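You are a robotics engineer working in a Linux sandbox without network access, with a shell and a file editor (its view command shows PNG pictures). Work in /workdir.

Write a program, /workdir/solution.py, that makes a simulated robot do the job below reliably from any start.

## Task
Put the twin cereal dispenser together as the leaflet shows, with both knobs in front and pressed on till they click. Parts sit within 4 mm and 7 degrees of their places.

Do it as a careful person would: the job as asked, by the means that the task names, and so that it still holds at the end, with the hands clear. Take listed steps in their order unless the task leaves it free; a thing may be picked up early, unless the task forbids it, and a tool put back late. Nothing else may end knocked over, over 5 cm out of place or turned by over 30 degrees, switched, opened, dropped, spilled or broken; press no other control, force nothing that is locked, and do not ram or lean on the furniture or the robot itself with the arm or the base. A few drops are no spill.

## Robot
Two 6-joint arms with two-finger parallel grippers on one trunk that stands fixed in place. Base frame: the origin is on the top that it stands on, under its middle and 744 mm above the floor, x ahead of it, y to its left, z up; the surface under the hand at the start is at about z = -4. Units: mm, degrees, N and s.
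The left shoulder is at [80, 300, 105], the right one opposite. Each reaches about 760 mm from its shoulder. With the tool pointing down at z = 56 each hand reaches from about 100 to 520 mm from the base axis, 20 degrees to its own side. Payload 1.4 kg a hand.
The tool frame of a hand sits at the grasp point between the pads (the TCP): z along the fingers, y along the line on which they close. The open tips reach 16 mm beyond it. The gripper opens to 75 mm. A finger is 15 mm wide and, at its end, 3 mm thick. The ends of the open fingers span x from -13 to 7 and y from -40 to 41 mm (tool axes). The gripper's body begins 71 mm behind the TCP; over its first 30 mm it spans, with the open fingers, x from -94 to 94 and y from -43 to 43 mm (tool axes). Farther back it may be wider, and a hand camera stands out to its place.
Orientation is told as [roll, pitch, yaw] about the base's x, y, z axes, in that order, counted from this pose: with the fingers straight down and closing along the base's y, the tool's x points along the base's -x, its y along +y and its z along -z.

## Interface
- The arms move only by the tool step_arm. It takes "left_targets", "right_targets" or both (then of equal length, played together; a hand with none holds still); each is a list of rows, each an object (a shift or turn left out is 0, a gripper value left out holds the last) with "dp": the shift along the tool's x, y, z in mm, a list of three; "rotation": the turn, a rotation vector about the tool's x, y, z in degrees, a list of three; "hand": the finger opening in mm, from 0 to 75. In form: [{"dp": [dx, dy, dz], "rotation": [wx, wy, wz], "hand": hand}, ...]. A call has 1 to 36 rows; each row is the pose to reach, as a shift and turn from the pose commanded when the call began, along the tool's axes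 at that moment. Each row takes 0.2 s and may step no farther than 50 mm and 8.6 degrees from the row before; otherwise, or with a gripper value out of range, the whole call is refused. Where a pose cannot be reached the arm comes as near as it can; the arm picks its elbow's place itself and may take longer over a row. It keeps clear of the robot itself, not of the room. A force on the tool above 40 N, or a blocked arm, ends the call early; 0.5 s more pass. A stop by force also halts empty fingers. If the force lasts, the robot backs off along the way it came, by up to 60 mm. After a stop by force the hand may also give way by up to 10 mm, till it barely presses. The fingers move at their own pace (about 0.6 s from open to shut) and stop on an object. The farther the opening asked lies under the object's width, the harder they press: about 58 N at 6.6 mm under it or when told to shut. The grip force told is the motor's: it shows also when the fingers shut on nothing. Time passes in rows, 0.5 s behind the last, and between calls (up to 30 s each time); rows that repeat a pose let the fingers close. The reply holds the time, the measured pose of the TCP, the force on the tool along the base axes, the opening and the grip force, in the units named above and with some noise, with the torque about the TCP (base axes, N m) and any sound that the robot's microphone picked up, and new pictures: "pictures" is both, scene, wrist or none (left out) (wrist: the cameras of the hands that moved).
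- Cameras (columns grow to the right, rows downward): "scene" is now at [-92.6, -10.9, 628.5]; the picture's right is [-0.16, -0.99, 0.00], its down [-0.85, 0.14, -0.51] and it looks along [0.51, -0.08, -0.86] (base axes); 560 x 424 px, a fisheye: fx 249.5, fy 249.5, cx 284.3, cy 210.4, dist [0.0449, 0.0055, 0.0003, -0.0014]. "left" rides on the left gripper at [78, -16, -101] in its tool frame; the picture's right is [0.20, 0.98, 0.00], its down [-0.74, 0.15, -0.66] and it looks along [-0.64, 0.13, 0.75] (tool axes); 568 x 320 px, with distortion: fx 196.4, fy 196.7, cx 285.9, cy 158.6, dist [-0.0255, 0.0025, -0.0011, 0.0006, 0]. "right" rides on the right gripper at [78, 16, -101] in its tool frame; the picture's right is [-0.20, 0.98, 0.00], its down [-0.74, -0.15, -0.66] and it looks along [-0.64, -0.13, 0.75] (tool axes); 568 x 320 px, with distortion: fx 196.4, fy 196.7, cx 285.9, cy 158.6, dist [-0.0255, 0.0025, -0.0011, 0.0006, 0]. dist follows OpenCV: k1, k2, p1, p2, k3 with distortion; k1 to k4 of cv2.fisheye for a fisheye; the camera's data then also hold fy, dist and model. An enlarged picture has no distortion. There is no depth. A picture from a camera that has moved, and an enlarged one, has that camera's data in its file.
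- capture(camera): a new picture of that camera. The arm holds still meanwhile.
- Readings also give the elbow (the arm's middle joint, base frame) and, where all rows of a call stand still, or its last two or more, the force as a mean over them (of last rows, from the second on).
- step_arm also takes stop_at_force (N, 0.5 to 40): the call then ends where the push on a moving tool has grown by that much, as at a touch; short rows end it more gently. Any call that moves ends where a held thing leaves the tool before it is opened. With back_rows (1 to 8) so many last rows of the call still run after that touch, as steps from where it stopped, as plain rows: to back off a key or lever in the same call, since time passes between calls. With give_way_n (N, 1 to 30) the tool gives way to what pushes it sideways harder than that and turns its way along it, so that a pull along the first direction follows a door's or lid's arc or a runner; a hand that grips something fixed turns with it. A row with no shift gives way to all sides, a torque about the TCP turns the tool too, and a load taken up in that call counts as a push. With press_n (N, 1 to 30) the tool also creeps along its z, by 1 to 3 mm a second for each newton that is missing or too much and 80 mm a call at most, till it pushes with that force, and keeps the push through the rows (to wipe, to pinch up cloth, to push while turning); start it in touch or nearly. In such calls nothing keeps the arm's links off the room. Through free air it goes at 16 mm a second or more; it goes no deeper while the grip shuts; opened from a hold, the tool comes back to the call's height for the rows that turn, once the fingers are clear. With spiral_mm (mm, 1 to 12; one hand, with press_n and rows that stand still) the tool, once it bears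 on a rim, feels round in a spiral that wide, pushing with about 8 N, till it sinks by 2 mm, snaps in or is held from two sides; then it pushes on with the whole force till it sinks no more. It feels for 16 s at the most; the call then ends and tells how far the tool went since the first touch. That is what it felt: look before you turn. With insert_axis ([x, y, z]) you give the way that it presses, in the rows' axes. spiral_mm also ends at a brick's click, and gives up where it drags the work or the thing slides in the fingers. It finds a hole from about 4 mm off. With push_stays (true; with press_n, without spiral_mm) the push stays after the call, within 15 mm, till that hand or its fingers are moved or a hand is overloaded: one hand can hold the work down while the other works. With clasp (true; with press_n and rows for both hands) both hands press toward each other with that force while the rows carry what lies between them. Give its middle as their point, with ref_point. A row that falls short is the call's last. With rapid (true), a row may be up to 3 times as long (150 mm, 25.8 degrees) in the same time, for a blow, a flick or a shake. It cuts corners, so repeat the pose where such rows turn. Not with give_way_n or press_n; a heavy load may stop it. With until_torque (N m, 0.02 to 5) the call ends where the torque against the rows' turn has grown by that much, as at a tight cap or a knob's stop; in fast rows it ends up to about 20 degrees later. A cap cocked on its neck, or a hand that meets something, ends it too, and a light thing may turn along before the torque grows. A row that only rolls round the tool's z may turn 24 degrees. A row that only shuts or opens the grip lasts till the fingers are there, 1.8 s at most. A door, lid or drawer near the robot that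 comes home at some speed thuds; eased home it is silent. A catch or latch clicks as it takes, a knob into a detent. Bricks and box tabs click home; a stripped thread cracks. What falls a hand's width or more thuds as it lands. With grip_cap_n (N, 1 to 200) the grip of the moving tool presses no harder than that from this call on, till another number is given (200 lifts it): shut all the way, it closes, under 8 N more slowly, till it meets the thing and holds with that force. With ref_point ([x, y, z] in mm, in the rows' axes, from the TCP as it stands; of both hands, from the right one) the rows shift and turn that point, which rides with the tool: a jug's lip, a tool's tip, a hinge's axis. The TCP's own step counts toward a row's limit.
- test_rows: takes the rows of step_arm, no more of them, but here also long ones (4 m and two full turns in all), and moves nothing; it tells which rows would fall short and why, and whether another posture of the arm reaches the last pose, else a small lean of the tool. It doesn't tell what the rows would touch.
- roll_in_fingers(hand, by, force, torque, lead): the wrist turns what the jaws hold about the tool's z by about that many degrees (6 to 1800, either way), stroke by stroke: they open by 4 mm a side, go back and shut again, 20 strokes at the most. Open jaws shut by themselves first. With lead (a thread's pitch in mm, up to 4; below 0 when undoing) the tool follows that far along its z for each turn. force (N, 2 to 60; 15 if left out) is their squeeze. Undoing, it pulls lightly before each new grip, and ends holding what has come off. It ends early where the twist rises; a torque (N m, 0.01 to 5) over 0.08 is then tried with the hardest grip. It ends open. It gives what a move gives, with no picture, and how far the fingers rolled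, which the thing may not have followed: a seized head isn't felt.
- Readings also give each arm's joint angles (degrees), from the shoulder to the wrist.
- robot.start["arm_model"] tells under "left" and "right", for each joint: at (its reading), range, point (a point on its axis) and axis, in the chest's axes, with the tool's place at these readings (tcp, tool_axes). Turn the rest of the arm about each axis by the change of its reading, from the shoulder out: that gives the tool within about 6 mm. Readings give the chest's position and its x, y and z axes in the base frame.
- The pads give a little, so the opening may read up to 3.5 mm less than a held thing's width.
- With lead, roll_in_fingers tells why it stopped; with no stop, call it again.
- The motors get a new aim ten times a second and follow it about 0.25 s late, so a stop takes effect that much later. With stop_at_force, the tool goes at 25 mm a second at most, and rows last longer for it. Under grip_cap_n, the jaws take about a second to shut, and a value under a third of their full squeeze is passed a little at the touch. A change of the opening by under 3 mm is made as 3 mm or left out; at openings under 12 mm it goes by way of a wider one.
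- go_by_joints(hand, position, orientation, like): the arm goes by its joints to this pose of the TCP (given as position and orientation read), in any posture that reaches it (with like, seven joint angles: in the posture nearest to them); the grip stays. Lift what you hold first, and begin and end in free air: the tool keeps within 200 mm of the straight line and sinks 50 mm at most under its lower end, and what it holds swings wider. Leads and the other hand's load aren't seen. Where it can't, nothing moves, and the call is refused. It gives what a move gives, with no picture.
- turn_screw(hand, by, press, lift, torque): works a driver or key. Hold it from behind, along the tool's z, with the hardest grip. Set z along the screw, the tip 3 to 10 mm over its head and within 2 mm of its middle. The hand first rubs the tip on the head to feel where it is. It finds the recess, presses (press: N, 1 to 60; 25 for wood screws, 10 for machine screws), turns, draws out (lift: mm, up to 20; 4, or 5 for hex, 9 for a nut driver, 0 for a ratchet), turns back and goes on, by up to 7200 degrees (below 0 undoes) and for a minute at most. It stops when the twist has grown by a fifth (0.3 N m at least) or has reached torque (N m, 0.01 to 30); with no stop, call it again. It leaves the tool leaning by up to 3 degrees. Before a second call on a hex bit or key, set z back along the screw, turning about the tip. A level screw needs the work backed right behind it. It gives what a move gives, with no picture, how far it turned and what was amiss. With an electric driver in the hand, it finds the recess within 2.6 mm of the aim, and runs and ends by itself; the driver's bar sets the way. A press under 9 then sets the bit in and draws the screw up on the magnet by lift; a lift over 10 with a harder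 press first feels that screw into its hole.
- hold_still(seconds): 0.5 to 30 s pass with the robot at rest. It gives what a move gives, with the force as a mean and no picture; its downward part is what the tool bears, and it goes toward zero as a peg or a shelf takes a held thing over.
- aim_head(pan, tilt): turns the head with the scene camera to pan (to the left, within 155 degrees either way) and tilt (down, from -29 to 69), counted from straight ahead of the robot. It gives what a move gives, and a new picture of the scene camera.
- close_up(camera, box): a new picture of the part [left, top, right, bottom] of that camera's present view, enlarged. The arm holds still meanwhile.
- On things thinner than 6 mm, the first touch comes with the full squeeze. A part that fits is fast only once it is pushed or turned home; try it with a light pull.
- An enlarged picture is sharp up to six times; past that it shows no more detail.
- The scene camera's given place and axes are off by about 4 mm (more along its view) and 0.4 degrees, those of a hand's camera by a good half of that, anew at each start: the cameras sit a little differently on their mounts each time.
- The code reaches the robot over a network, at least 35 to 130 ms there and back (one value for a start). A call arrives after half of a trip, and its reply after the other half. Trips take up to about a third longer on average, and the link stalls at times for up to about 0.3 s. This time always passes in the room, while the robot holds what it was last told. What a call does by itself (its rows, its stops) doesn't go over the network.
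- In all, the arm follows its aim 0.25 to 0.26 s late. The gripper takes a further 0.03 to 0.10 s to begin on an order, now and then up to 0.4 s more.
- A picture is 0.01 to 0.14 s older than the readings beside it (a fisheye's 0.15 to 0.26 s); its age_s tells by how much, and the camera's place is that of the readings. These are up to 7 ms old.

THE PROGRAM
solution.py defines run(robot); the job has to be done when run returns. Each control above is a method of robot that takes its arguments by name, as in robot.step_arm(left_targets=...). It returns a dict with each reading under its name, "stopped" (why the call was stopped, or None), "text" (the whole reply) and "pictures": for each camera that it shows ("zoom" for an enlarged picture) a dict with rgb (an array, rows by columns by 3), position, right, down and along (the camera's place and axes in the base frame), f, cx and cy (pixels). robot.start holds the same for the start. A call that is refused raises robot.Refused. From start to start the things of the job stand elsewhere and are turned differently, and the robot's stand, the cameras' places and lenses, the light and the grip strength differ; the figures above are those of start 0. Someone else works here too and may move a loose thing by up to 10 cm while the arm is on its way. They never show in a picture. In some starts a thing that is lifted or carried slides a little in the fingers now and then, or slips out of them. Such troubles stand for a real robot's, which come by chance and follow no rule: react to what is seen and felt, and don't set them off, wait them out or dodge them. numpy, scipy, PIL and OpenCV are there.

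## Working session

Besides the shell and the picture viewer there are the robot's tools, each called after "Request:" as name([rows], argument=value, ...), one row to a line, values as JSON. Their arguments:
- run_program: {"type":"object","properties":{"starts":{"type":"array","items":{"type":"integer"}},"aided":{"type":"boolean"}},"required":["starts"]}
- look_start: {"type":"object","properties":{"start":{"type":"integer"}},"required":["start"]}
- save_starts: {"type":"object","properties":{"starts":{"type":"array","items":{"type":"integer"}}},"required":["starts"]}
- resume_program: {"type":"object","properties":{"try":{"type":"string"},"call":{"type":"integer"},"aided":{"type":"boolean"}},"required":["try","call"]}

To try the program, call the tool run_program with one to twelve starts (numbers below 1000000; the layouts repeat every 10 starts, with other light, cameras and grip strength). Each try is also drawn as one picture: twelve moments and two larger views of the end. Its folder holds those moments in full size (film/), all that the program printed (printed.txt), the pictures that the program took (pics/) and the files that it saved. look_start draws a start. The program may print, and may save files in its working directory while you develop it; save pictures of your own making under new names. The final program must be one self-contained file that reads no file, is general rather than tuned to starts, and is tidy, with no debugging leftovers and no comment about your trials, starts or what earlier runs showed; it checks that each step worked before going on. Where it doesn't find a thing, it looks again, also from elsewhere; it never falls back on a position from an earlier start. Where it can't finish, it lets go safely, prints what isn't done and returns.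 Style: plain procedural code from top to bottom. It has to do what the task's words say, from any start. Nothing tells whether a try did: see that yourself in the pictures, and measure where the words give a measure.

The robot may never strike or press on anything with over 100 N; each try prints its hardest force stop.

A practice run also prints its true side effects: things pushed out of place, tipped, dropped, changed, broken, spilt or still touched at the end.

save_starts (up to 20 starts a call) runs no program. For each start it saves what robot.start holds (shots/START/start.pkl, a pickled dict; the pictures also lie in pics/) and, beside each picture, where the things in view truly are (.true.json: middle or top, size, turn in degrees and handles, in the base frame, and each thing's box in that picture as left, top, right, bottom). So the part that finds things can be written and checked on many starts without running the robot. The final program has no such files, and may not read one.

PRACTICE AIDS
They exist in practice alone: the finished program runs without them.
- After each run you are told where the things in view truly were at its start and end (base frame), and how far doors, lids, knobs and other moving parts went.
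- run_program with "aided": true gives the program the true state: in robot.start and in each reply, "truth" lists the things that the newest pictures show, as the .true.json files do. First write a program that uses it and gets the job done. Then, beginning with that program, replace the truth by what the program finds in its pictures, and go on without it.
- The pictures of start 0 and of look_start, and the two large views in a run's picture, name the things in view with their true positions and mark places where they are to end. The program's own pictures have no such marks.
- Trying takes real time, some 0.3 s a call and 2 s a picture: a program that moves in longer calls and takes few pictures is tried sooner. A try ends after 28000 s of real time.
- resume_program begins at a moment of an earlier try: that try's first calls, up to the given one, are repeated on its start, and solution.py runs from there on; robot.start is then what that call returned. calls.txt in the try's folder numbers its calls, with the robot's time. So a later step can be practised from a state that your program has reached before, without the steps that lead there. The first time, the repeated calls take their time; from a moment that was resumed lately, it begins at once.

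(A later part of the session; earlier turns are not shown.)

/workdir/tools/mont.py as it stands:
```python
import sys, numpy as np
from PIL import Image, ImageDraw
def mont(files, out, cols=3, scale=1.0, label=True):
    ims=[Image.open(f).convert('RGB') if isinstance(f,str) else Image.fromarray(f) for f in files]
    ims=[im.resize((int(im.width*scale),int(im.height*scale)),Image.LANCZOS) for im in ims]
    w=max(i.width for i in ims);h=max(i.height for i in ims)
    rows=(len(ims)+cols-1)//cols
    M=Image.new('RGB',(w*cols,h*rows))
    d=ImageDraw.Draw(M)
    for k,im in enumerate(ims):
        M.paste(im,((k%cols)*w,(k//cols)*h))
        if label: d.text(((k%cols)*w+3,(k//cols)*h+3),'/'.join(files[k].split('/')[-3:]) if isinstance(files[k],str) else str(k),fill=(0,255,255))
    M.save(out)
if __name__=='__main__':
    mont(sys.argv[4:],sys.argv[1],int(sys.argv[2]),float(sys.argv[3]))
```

View /workdir/v/a.png

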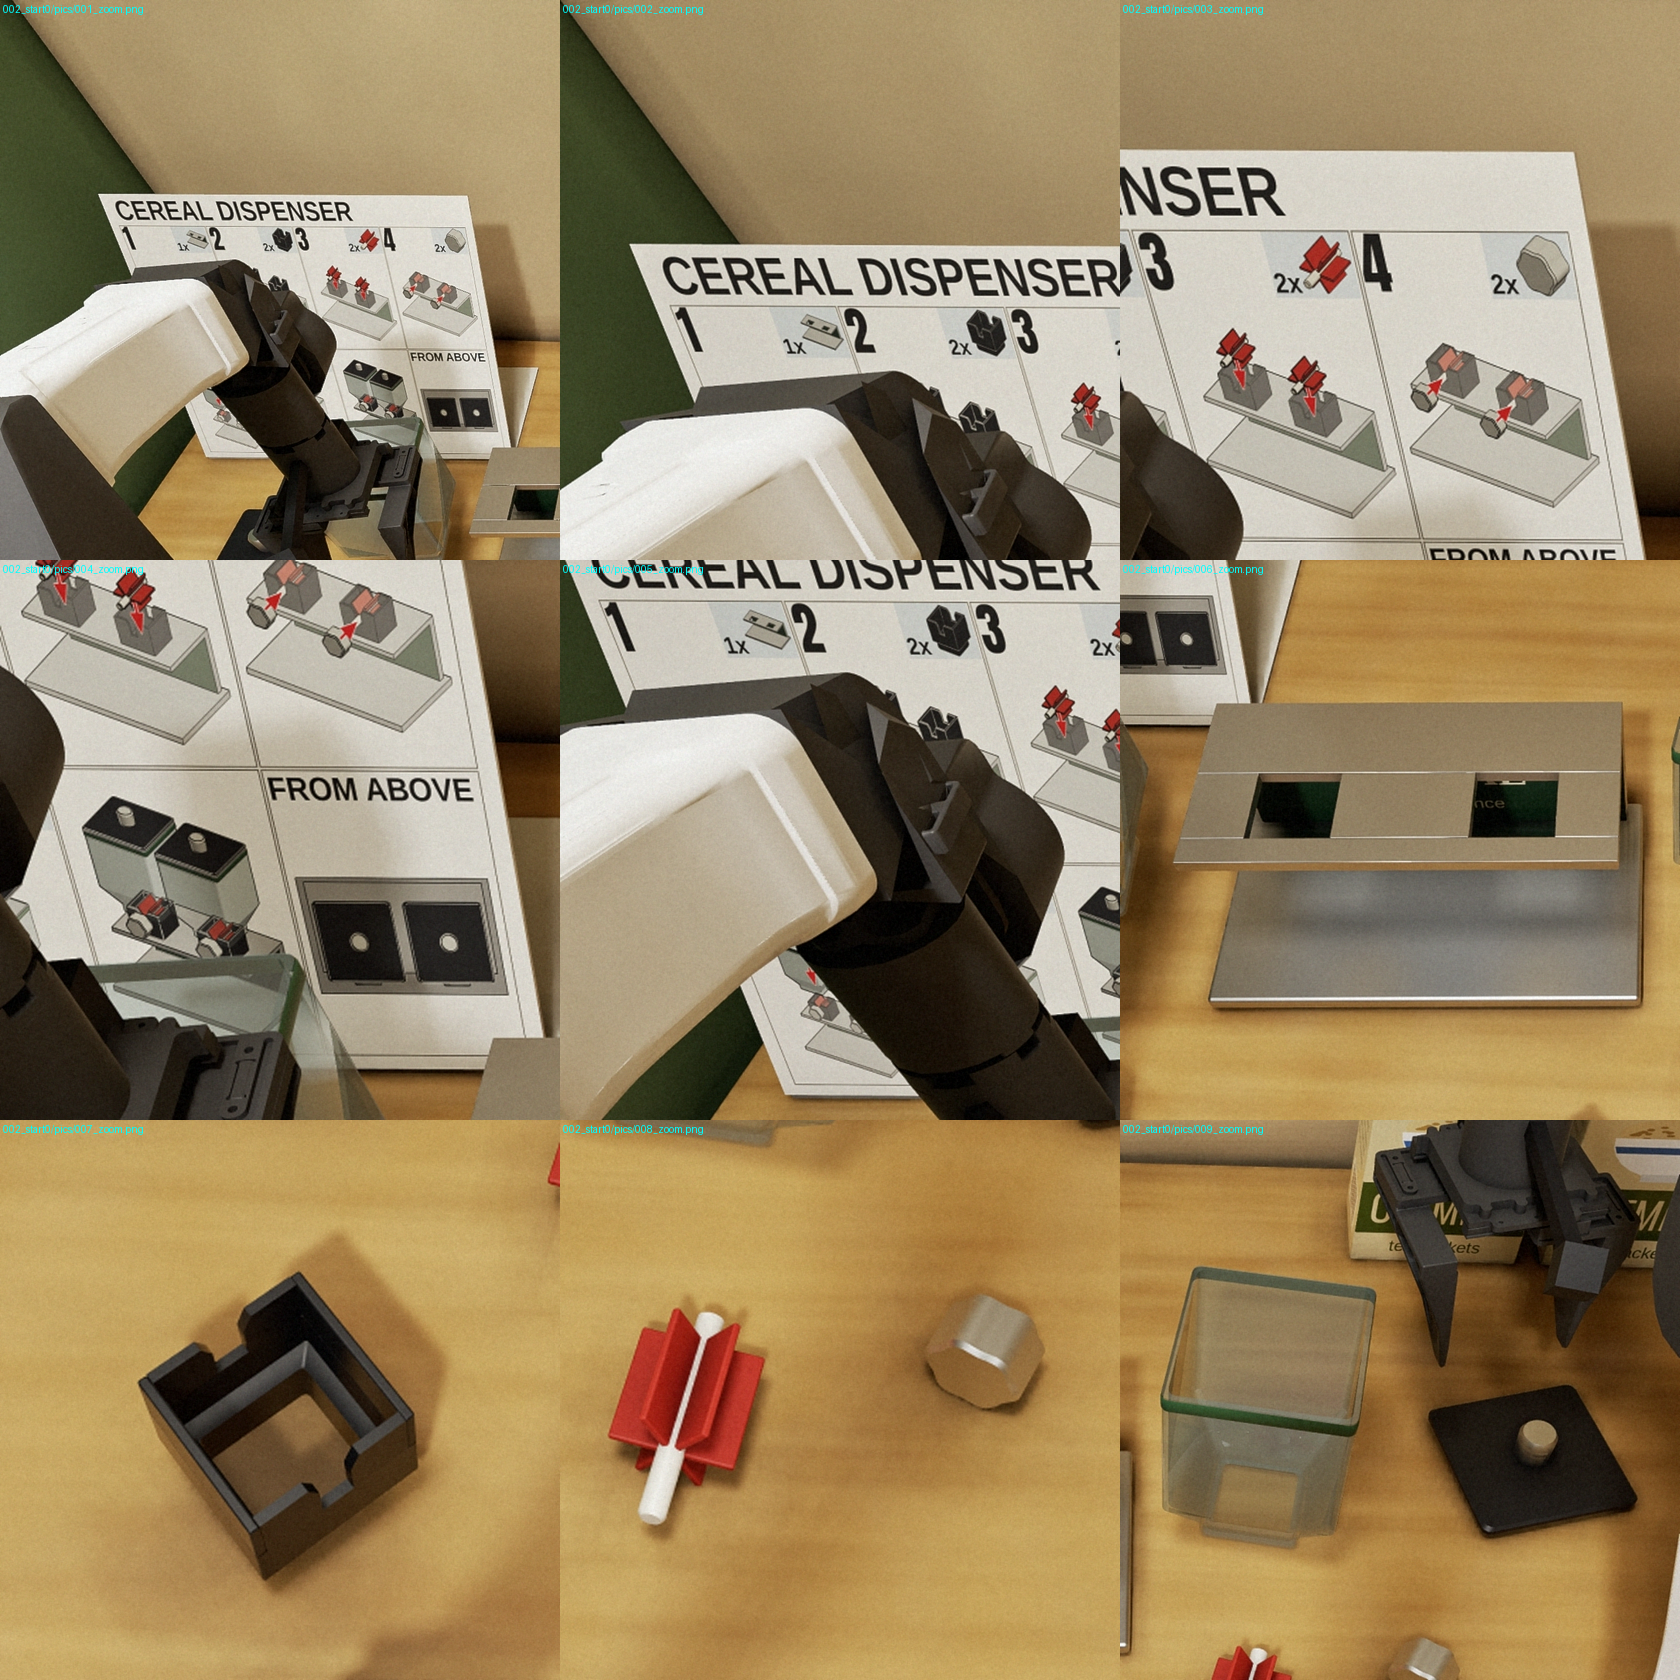

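```bash
cd /workdir && python3 tools/mont.py v/a.png 3 1.1 shots/{0,1,2,3,4,5,6,7,8,9,10,11}/pics/000_scene.png; python3 - <<'EOF'
import json,pickle,glob
for s in [0,10,1,11,2,3,4,5,6,7,8,9]:
    st=pickle.load(open(f'shots/{s}/start.pkl','rb'))
    print(s, st['left_position'],st['right_position'],st['head pan, tilt'],st['chest position'],st['pictures']['scene']['position'], st['arm_model']['left']['point'][1])
    T=json.load(open(f'shots/{s}/pics/000_scene.true.json'))['things']
    print('   '+'; '.join(f"{t['name'].split()[-1]} {[int(v) for v in t['centre']]} {int(t['yaw'])}" + (f" t{t['tilt']}" if t['tilt'] else '') for t in T))
    print('   ',set((t['name'].split()[-1],tuple(int(v) for v in t['size'])) for t in T))
EOF
```

```text
0 [306.6, 295.7, 121.9] [397.6, -295.3, 123.5] [-9.2, 59.1] [0.1, 0.1, 105.1] [-92.6 -10.9 628.5] [80.0, 299.8, 0.0]
   stand [381, 75, 53] -99; chute [241, 307, 27] -138; wheel [259, 401, 17] -76 t90; hopper [442, 312, 71] -94; lid [459, 490, 13] -101; chute [140, 16, 27] -61; wheel [222, -106, 17] -116 t90; hopper [389, -148, 71] -110; lid [394, -343, 13] -85; knob [306, 492, 13] -114 t90; knob [233, -220, 13] -130 t90; box [639, -340, 81] -102; box [609, -487, 81] -102; leaflet [694, 391, 129] -100
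    {('chute', (58, 58, 62)), ('box', (130, 70, 170)), ('leaflet', (420, 193, 265)), ('knob', (38, 33, 24)), ('hopper', (110, 110, 150)), ('lid', (112, 112, 33)), ('wheel', (46, 41, 84)), ('stand', (270, 160, 113))}
10 [306.6, 295.6, 122.2] [397.1, -295.3, 123.7] [16.8, 62.9] [0.1, -0.0, 104.8] [-99.   18.5 624.2] [80.0, 299.8, 0.0]
   stand [381, 75, 52] -99; chute [241, 307, 27] -138; wheel [259, 401, 16] -76 t90; hopper [442, 312, 71] -94; lid [459, 490, 12] -101; chute [140, 16, 27] -61; wheel [222, -106, 16] -116 t90; hopper [389, -148, 71] -110; lid [394, -343, 12] -85; knob [306, 492, 12] -114 t90; knob [233, -220, 12] -130 t90; box [639, -340, 81] -102; box [609, -487, 81] -102; leaflet [694, 391, 128] -100
    {('chute', (58, 58, 62)), ('box', (130, 70, 170)), ('leaflet', (420, 193, 265)), ('knob', (38, 33, 24)), ('hopper', (110, 110, 150)), ('lid', (112, 112, 33)), ('wheel', (46, 41, 84)), ('stand', (270, 160, 113))}
1 [391.4, 298.7, 121.5] [396.3, -295.9, 124.3] [26.4, 47.1] [0.1, -0.0, 104.9] [-87.9  35.8 644.2] [80.0, 299.8, 0.0]
   stand [370, 101, 51] -86; chute [172, 202, 25] -105; wheel [248, 323, 15] -106 t90; hopper [398, 322, 69] -88; lid [380, 520, 11] -95; chute [226, -50, 25] -79; wheel [269, -184, 15] -116 t90; hopper [451, -122, 69] -84; lid [517, -274, 11] -57; knob [128, 442, 11] -88 t90; knob [393, -330, 11] -89 t90; leaflet [634, 403, 127] -87; box [733, -233, 79] -88; box [739, -383, 79] -88
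    {('chute', (58, 58, 62)), ('box', (130, 70, 170)), ('leaflet', (420, 193, 265)), ('knob', (38, 33, 24)), ('hopper', (110, 110, 150)), ('lid', (112, 112, 33)), ('wheel', (46, 41, 84)), ('stand', (270, 160, 113))}
11 [391.4, 295.9, 121.4] [396.2, -295.6, 124.3] [11.2, 54.0] [-0.2, -0.1, 104.8] [-87.6  14.3 634.9] [80.0, 299.8, 0.0]
   stand [370, 101, 47] -86; chute [172, 202, 22] -105; wheel [248, 323, 12] -106 t90; hopper [398, 322, 66] -88; lid [380, 520, 7] -95; chute [226, -50, 22] -79; wheel [269, -184, 12] -116 t90; hopper [451, -122, 66] -84; lid [517, -274, 7] -57; knob [128, 442, 7] -88 t90; knob [393, -330, 7] -89 t90; leaflet [634, 403, 124] -87; box [733, -233, 76] -88; box [739, -383, 76] -88
    {('chute', (58, 58, 62)), ('box', (130, 70, 170)), ('leaflet', (420, 193, 265)), ('knob', (38, 33, 24)), ('hopper', (110, 110, 150)), ('lid', (112, 112, 33)), ('wheel', (46, 41, 84)), ('stand', (270, 160, 113))}
2 [395.6, 295.4, 130.7] [394.5, -296.2, 128.5] [-14.5, 41.6] [-0.1, 0.1, 104.9] [-77.9 -21.3 652.2] [80.0, 299.8, 0.0]
   stand [383, 61, 53] -96; chute [233, 219, 28] -79; wheel [359, 329, 18] -69 t90; hopper [528, 256, 72] -116; lid [548, 442, 13] -130; chute [189, -77, 28] -110; wheel [154, -149, 18] -103 t90; hopper [363, -174, 72] -116; lid [314, -322, 13] -101; knob [350, 422, 13] -102 t90; knob [114, -204, 13] -94 t90; box [637, -375, 82] -105; box [598, -520, 82] -105; leaflet [741, 307, 129] -102
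    {('chute', (58, 58, 62)), ('box', (130, 70, 170)), ('leaflet', (420, 193, 265)), ('knob', (38, 33, 24)), ('hopper', (110, 110, 150)), ('lid', (112, 112, 33)), ('wheel', (46, 41, 84)), ('stand', (270, 160, 113))}
3 [244.8, 494.9, 119.5] [396.0, -295.3, 124.5] [19.7, 45.2] [-0.1, 0.0, 104.8] [-82.8  27.7 646.9] [75.2, 313.0, 0.0]
   stand [412, 86, 51] -93; chute [219, 258, 25] -70; wheel [206, 374, 15] -62 t90; hopper [428, 330, 69] -82; lid [411, 514, 11] -100; chute [185, -42, 25] -92; wheel [247, -131, 15] -61 t90; hopper [390, -141, 69] -97; lid [440, -295, 11] -115; knob [315, 370, 11] -84 t90; knob [319, -311, 11] -67 t90; box [704, -270, 79] -91; box [702, -420, 79] -91; leaflet [657, 467, 127] -94
    {('chute', (58, 58, 62)), ('box', (130, 70, 170)), ('leaflet', (420, 193, 265)), ('knob', (38, 33, 24)), ('hopper', (110, 110, 150)), ('lid', (112, 112, 33)), ('wheel', (46, 41, 84)), ('stand', (270, 160, 113))}
4 [303.8, 295.8, 136.5] [385.2, -222.6, 124.8] [2.8, 45.9] [-0.1, -0.1, 105.0] [-78.7   3.9 645.9] [80.0, 299.8, 0.0]
   stand [438, 32, 52] -91; chute [211, 148, 26] -128; wheel [272, 330, 16] -118 t90; hopper [457, 271, 70] -114; lid [463, 454, 12] -111; chute [222, -148, 26] -91; wheel [314, -182, 16] -109 t90; hopper [495, -210, 70] -111; lid [328, -330, 12] -102; knob [314, 418, 12] -123 t90; knob [203, -323, 12] -82 t90; box [646, -375, 80] -102; box [616, -522, 80] -102; leaflet [678, 383, 128] -104
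    {('chute', (58, 58, 62)), ('box', (130, 70, 170)), ('leaflet', (420, 193, 265)), ('knob', (38, 33, 24)), ('hopper', (110, 110, 150)), ('lid', (112, 112, 33)), ('wheel', (46, 41, 84)), ('stand', (270, 160, 113))}
5 [236.5, 458.9, 122.6] [396.2, -295.1, 124.0] [-4.2, 45.5] [-0.0, 0.1, 105.1] [-78.5  -6.  646.4] [76.2, 311.7, 0.0]
   stand [399, 96, 51] -77; chute [170, 224, 26] -108; wheel [203, 334, 16] -88 t90; hopper [390, 318, 70] -73; lid [359, 466, 11] -59; chute [246, -1, 26] -104; wheel [243, -167, 16] -64 t90; hopper [450, -134, 70] -77; lid [529, -263, 11] -74; knob [182, 461, 11] -92 t90; knob [265, -244, 11] -79 t90; leaflet [580, 472, 128] -77; box [763, -218, 80] -81; box [787, -366, 80] -81
    {('chute', (58, 58, 62)), ('box', (130, 70, 170)), ('leaflet', (420, 193, 265)), ('knob', (38, 33, 24)), ('hopper', (110, 110, 150)), ('lid', (112, 112, 33)), ('wheel', (46, 41, 84)), ('stand', (270, 160, 113))}
6 [303.6, 296.1, 139.8] [396.4, -296.0, 123.7] [-4.7, 40.4] [-0.1, -0.0, 105.0] [-74.6  -7.1 653.9] [80.0, 299.8, 0.0]
   stand [410, 60, 56] -103; chute [289, 212, 31] -133; wheel [229, 370, 21] -110 t90; hopper [465, 280, 75] -95; lid [524, 464, 16] -108; chute [186, -85, 31] -55; wheel [281, -162, 21] -124 t90; hopper [430, -169, 75] -110; lid [339, -338, 16] -78; knob [381, 493, 16] -105 t90; knob [173, -264, 16] -98 t90; box [668, -346, 85] -101; box [639, -493, 85] -101; leaflet [700, 330, 133] -103
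    {('chute', (58, 58, 62)), ('box', (130, 70, 170)), ('leaflet', (420, 193, 265)), ('knob', (38, 33, 24)), ('hopper', (110, 110, 150)), ('lid', (112, 112, 33)), ('wheel', (46, 41, 84)), ('stand', (270, 160, 113))}
7 [260.4, 472.4, 140.2] [394.4, -295.9, 124.9] [-14.1, 59.9] [0.0, 0.2, 105.1] [-94.7 -16.4 627.6] [76.4, 311.5, 0.0]
   stand [382, 61, 56] -104; chute [201, 240, 30] -132; wheel [318, 347, 20] -98 t90; hopper [446, 271, 74] -103; lid [475, 455, 16] -111; chute [230, -123, 30] -50; wheel [211, -215, 20] -84 t90; hopper [430, -174, 74] -109; lid [394, -357, 16] -122; knob [368, 426, 16] -92 t90; knob [224, -306, 16] -125 t90; box [666, -344, 84] -99; box [643, -492, 84] -99
    {('chute', (58, 58, 62)), ('box', (130, 70, 170)), ('knob', (38, 33, 24)), ('hopper', (110, 110, 150)), ('lid', (112, 112, 33)), ('wheel', (46, 41, 84)), ('stand', (270, 160, 113))}
8 [257.1, 479.0, 127.6] [304.3, -295.5, 126.1] [-3.8, 66.6] [-0.1, 0.1, 104.9] [-101.    -3.9  620.2] [76.1, 311.8, 0.0]
   stand [380, 36, 55] -100; chute [357, 251, 30] -123; wheel [225, 333, 19] -94 t90; hopper [497, 258, 74] -111; lid [533, 425, 15] -94; chute [323, -166, 30] -121; wheel [138, -113, 19] -115 t90; hopper [463, -211, 74] -108; lid [286, -360, 15] -132; knob [425, 466, 15] -68 t90; knob [233, -224, 15] -77 t90; box [623, -393, 84] -105; box [584, -538, 84] -105
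    {('chute', (58, 58, 62)), ('box', (130, 70, 170)), ('knob', (38, 33, 24)), ('hopper', (110, 110, 150)), ('lid', (112, 112, 33)), ('wheel', (46, 41, 84)), ('stand', (270, 160, 113))}
9 [297.3, 243.9, 121.7] [396.2, -296.0, 123.8] [26.1, 45.1] [0.0, -0.1, 105.0] [-86.3  36.2 647. ] [79.6, 296.1, 0.0]
   stand [391, 188, 56] -86; chute [161, 310, 30] -84; wheel [223, 415, 20] -69 t90; hopper [377, 408, 74] -78; lid [364, 608, 16] -128; chute [127, 39, 30] -61; wheel [192, -97, 20] -89 t90; hopper [387, -34, 74] -85; lid [365, -169, 16] -91; knob [188, 527, 16] -56 t90; knob [266, -185, 16] -67 t90; box [694, -302, 84] -87; box [685, -152, 84] -87; leaflet [589, 461, 132] -81
    {('chute', (58, 58, 62)), ('box', (130, 70, 170)), ('leaflet', (420, 193, 265)), ('knob', (38, 33, 24)), ('hopper', (110, 110, 150)), ('lid', (112, 112, 33)), ('wheel', (46, 41, 84)), ('stand', (270, 160, 113))}
```

View /workdir/v/a.png

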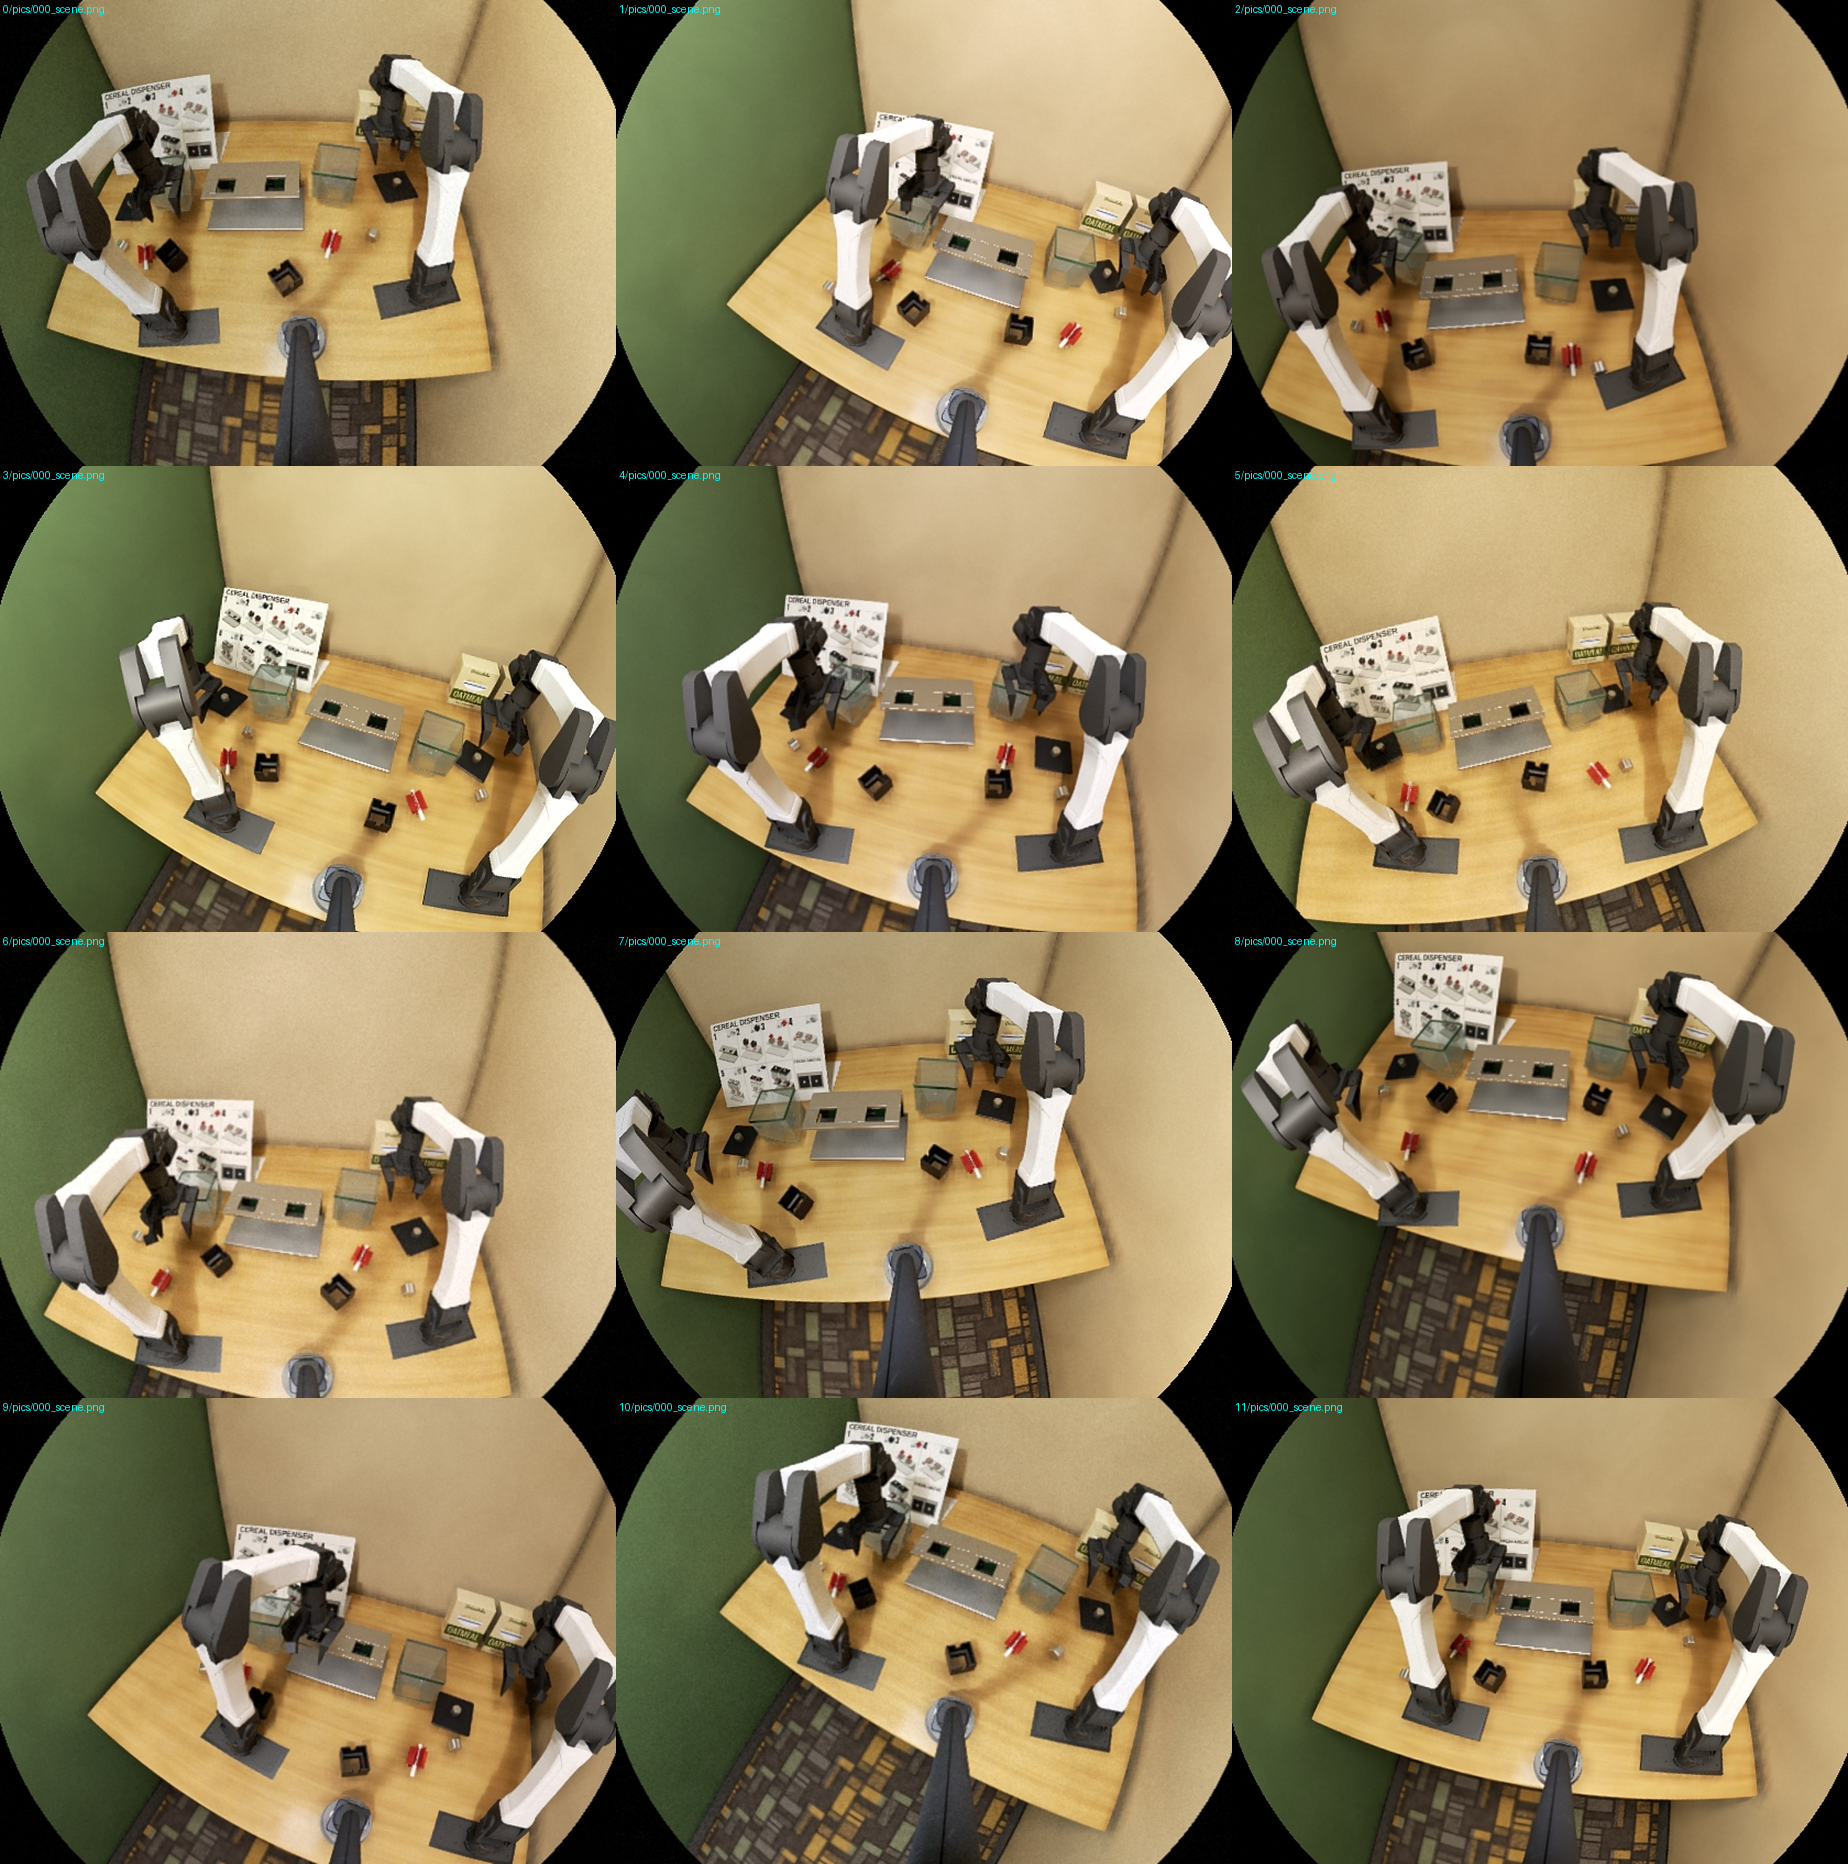

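```bash
cd /workdir && cat > solution.py <<'EOF'
import numpy as np
def aim(robot,p):
    d=np.array(p)-np.array([-90,0,640.])
    pan=np.degrees(np.arctan2(p[1],p[0]+160));tilt=np.degrees(np.arctan2(-d[2],np.hypot(d[0],d[1])))
    r=robot.aim_head(pan=pan,tilt=min(tilt,69))
    return r['pictures']['scene']
def proj(c,p):
    d=np.array(p)-c['position'];x,y,z=d@c['right'],d@c['down'],d@c['along']
    r=np.hypot(x,y);th=np.arctan2(r,z);k=c['dist'];td=th*(1+k[0]*th**2+k[1]*th**4+k[2]*th**6+k[3]*th**8)
    return c['cx']+c['f']*td*x/r,c['cy']+c['fy']*td*y/r,np.linalg.norm(d)
def run(robot):
    for t in robot.start['truth']:
        if 'box' in t['name']: continue
        c=aim(robot,t['centre'])
        u,v,d=proj(c,t['centre'])
        h=max(20,np.linalg.norm(t['size'])/2/d*c['f'])
        if 'leaf' in t['name']:
            for du in (-40,0,40):
                for dv in (-20,25):
                    r=robot.close_up(camera='scene',box=[u+du-24,v+dv-24,u+du+24,v+dv+24])
        r=robot.close_up(camera='scene',box=[u-h,v-h,u+h,v+h])
        print(t['name'],r['text'],list(r.keys()))
        print({k:(v if k!='rgb' else v.shape) for k,v in r['pictures']['zoom'].items()})
EOF
```

```text
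(no output)
```

Request:
run_program(starts=[3], aided=true)

```text
start 3: the program ran to its end; ended at 18 s after 30 calls; force stops 0; side effects: none; picture: runs/003_start3/film.png
truly, at the start (base frame, mm): dispenser stand middle [412.0, 86.0, 51.0], turned -93.0 degrees; dispenser chute middle [219.0, 258.0, 25.0], turned -70.0 degrees; paddle wheel middle [206.0, 374.0, 15.0], turned -62.0 degrees; cereal hopper middle [428.0, 330.0, 69.0], turned -82.0 degrees; hopper lid middle [411.0, 514.0, 11.0], turned -100.0 degrees; dispenser chute middle [185.0, -42.0, 25.0], turned -92.0 degrees; paddle wheel middle [247.0, -131.0, 15.0], turned -61.0 degrees; cereal hopper middle [390.0, -141.0, 69.0], turned -97.0 degrees; hopper lid middle [440.0, -295.0, 11.0], turned -115.0 degrees; dispenser knob middle [315.0, 370.0, 11.0], turned -84.0 degrees; dispenser knob middle [319.0, -311.0, 11.0], turned -67.0 degrees; oatmeal box middle [704.0, -270.0, 79.0], turned -91.0 degrees; oatmeal box middle [702.0, -420.0, 79.0], turned -91.0 degrees; cereal dispenser leaflet middle [657.0, 467.0, 127.0], turned -94.0 degrees
truly, at the end (base frame, mm): dispenser stand middle [412.0, 86.0, 51.0], turned -93.0 degrees; dispenser chute middle [219.0, 258.0, 25.0], turned -70.0 degrees; paddle wheel middle [206.0, 374.0, 15.0], turned -62.0 degrees; cereal hopper middle [428.0, 330.0, 69.0], turned -82.0 degrees; hopper lid middle [411.0, 514.0, 11.0], turned -100.0 degrees; dispenser chute middle [185.0, -42.0, 25.0], turned -92.0 degrees; paddle wheel middle [247.0, -131.0, 15.0], turned -61.0 degrees; cereal hopper middle [390.0, -141.0, 69.0], turned -97.0 degrees; hopper lid middle [440.0, -295.0, 11.0], turned -115.0 degrees; dispenser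 knob middle [315.0, 370.0, 11.0], turned -84.0 degrees; dispenser knob middle [319.0, -311.0, 11.0], turned -67.0 degrees; oatmeal box middle [704.0, -270.0, 79.0], turned -91.0 degrees; oatmeal box middle [702.0, -420.0, 79.0], turned -91.0 degrees; cereal dispenser leaflet middle [657.0, 467.0, 127.0], turned -94.0 degrees
1, 'cx': 279.8, 'cy': 330.7, 'age_s': 0.209, 'rgb': (560, 560, 3)}
paddle wheel 8.37 times; it has an f, cx and cy of its own ['stopped', 'text', '8.37 times; it has an f, cx and cy of its own', 'truth', 'pictures']
{'position': array([-96. , -20.6, 627.4]), 'right': array([-0.3067, -0.9518,  0.    ]), 'down': array([-0.8247,  0.2657, -0.4992]), 'along': array([ 0.4751, -0.1531, -0.8665]), 'f': 2089.1, 'cx': 279.8, 'cy': 298.8, 'age_s': 0.215, 'rgb': (560, 560, 3)}
cereal hopper 7.72 times; it has an f, cx and cy of its own ['stopped', 'text', '7.72 times; it has an f, cx and cy of its own', 'truth', 'pictures']
{'position': array([-83.6, -19.5, 641.8]), 'right': array([-0.2478, -0.9688,  0.    ]), 'down': array([-0.7287,  0.1864, -0.6589]), 'along': array([ 0.6384, -0.1633, -0.7522]), 'f': 1926.5, 'cx': 279.4, 'cy': 254.7, 'age_s': 0.221, 'rgb': (560, 560, 3)}
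hopper lid 8.37 times; it has an f, cx and cy of its own ['stopped', 'text', '8.37 times; it has an f, cx and cy of its own', 'truth', 'pictures']
{'position': array([-87. , -35.7, 645.6]), 'right': array([-0.4394, -0.8983,  0.    ]), 'down': array([-0.6475,  0.3167, -0.6932]), 'along': array([ 0.6227, -0.3046, -0.7208]), 'f': 2089.1, 'cx': 276.2, 'cy': 239.7, 'age_s': 0.204, 'rgb': (560, 560, 3)}
dispenser knob 8.37 times; it has an f, cx and cy of its own ['stopped', 'text', '8.37 times; it has an f, cx and cy of its own', 'truth', 'pictures']
{'position': array([-97.8,  48.4, 641.6]), 'right': array([ 0.6142, -0.7892,  0.    ]), 'down': array([-0.5951, -0.4631, -0.6568]), 'along': array([ 0.5183,  0.4034, -0.7541]), 'f': 2089.1, 'cx': 280.8, 'cy': 229.0, 'age_s': 0.198, 'rgb': (560, 560, 3)}
dispenser knob 8.37 times; it has an f, cx and cy of its own ['stopped', 'text', '8.37 times; it has an f, cx and cy of its own', 'truth', 'pictures']
{'position': array([-95.5, -41.9, 639. ]), 'right': array([-0.5449, -0.8385,  0.    ]), 'down': array([-0.6505,  0.4227, -0.631 ]), 'along': array([ 0.5291, -0.3438, -0.7757]), 'f': 2089.1, 'cx': 280.8, 'cy': 245.4, 'age_s': 0.219, 'rgb': (560, 560, 3)}
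cereal dispenser leaflet 4.05 times; it has an f, cx and cy of its own ['stopped', 'text', '4.05 times; it has an f, cx and cy of its own', 'truth', 'pictures']
{'position': array([-80.7,  45.5, 669.8]), 'right': array([ 0.4971, -0.8677,  0.    ]), 'down': array([-0.436 , -0.2498, -0.8646]), 'along': array([ 0.7502,  0.4298, -0.5025]), 'f': 1010.2, 'cx': 279.1, 'cy': 233.6, 'age_s': 0.214, 'rgb': (560, 560, 3)}
```

```bash
cd /workdir && ls runs/003_start3/pics/*zoom.png; python3 tools/mont.py v/a.png 3 1 runs/003_start3/pics/02[4-9]_zoom.png;  python3 tools/mont.py v/b.png 3 1 runs/003_start3/pics/0{02,04,06,08,12,14,16,18,22}_zoom.png
```

```text
runs/003_start3/pics/002_zoom.png
runs/003_start3/pics/004_zoom.png
runs/003_start3/pics/006_zoom.png
runs/003_start3/pics/008_zoom.png
runs/003_start3/pics/010_zoom.png
runs/003_start3/pics/012_zoom.png
runs/003_start3/pics/014_zoom.png
runs/003_start3/pics/016_zoom.png
runs/003_start3/pics/018_zoom.png
runs/003_start3/pics/020_zoom.png
runs/003_start3/pics/022_zoom.png
runs/003_start3/pics/024_zoom.png
runs/003_start3/pics/025_zoom.png
runs/003_start3/pics/026_zoom.png
runs/003_start3/pics/027_zoom.png
runs/003_start3/pics/028_zoom.png
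runs/003_start3/pics/029_zoom.png
runs/003_start3/pics/030_zoom.png
```

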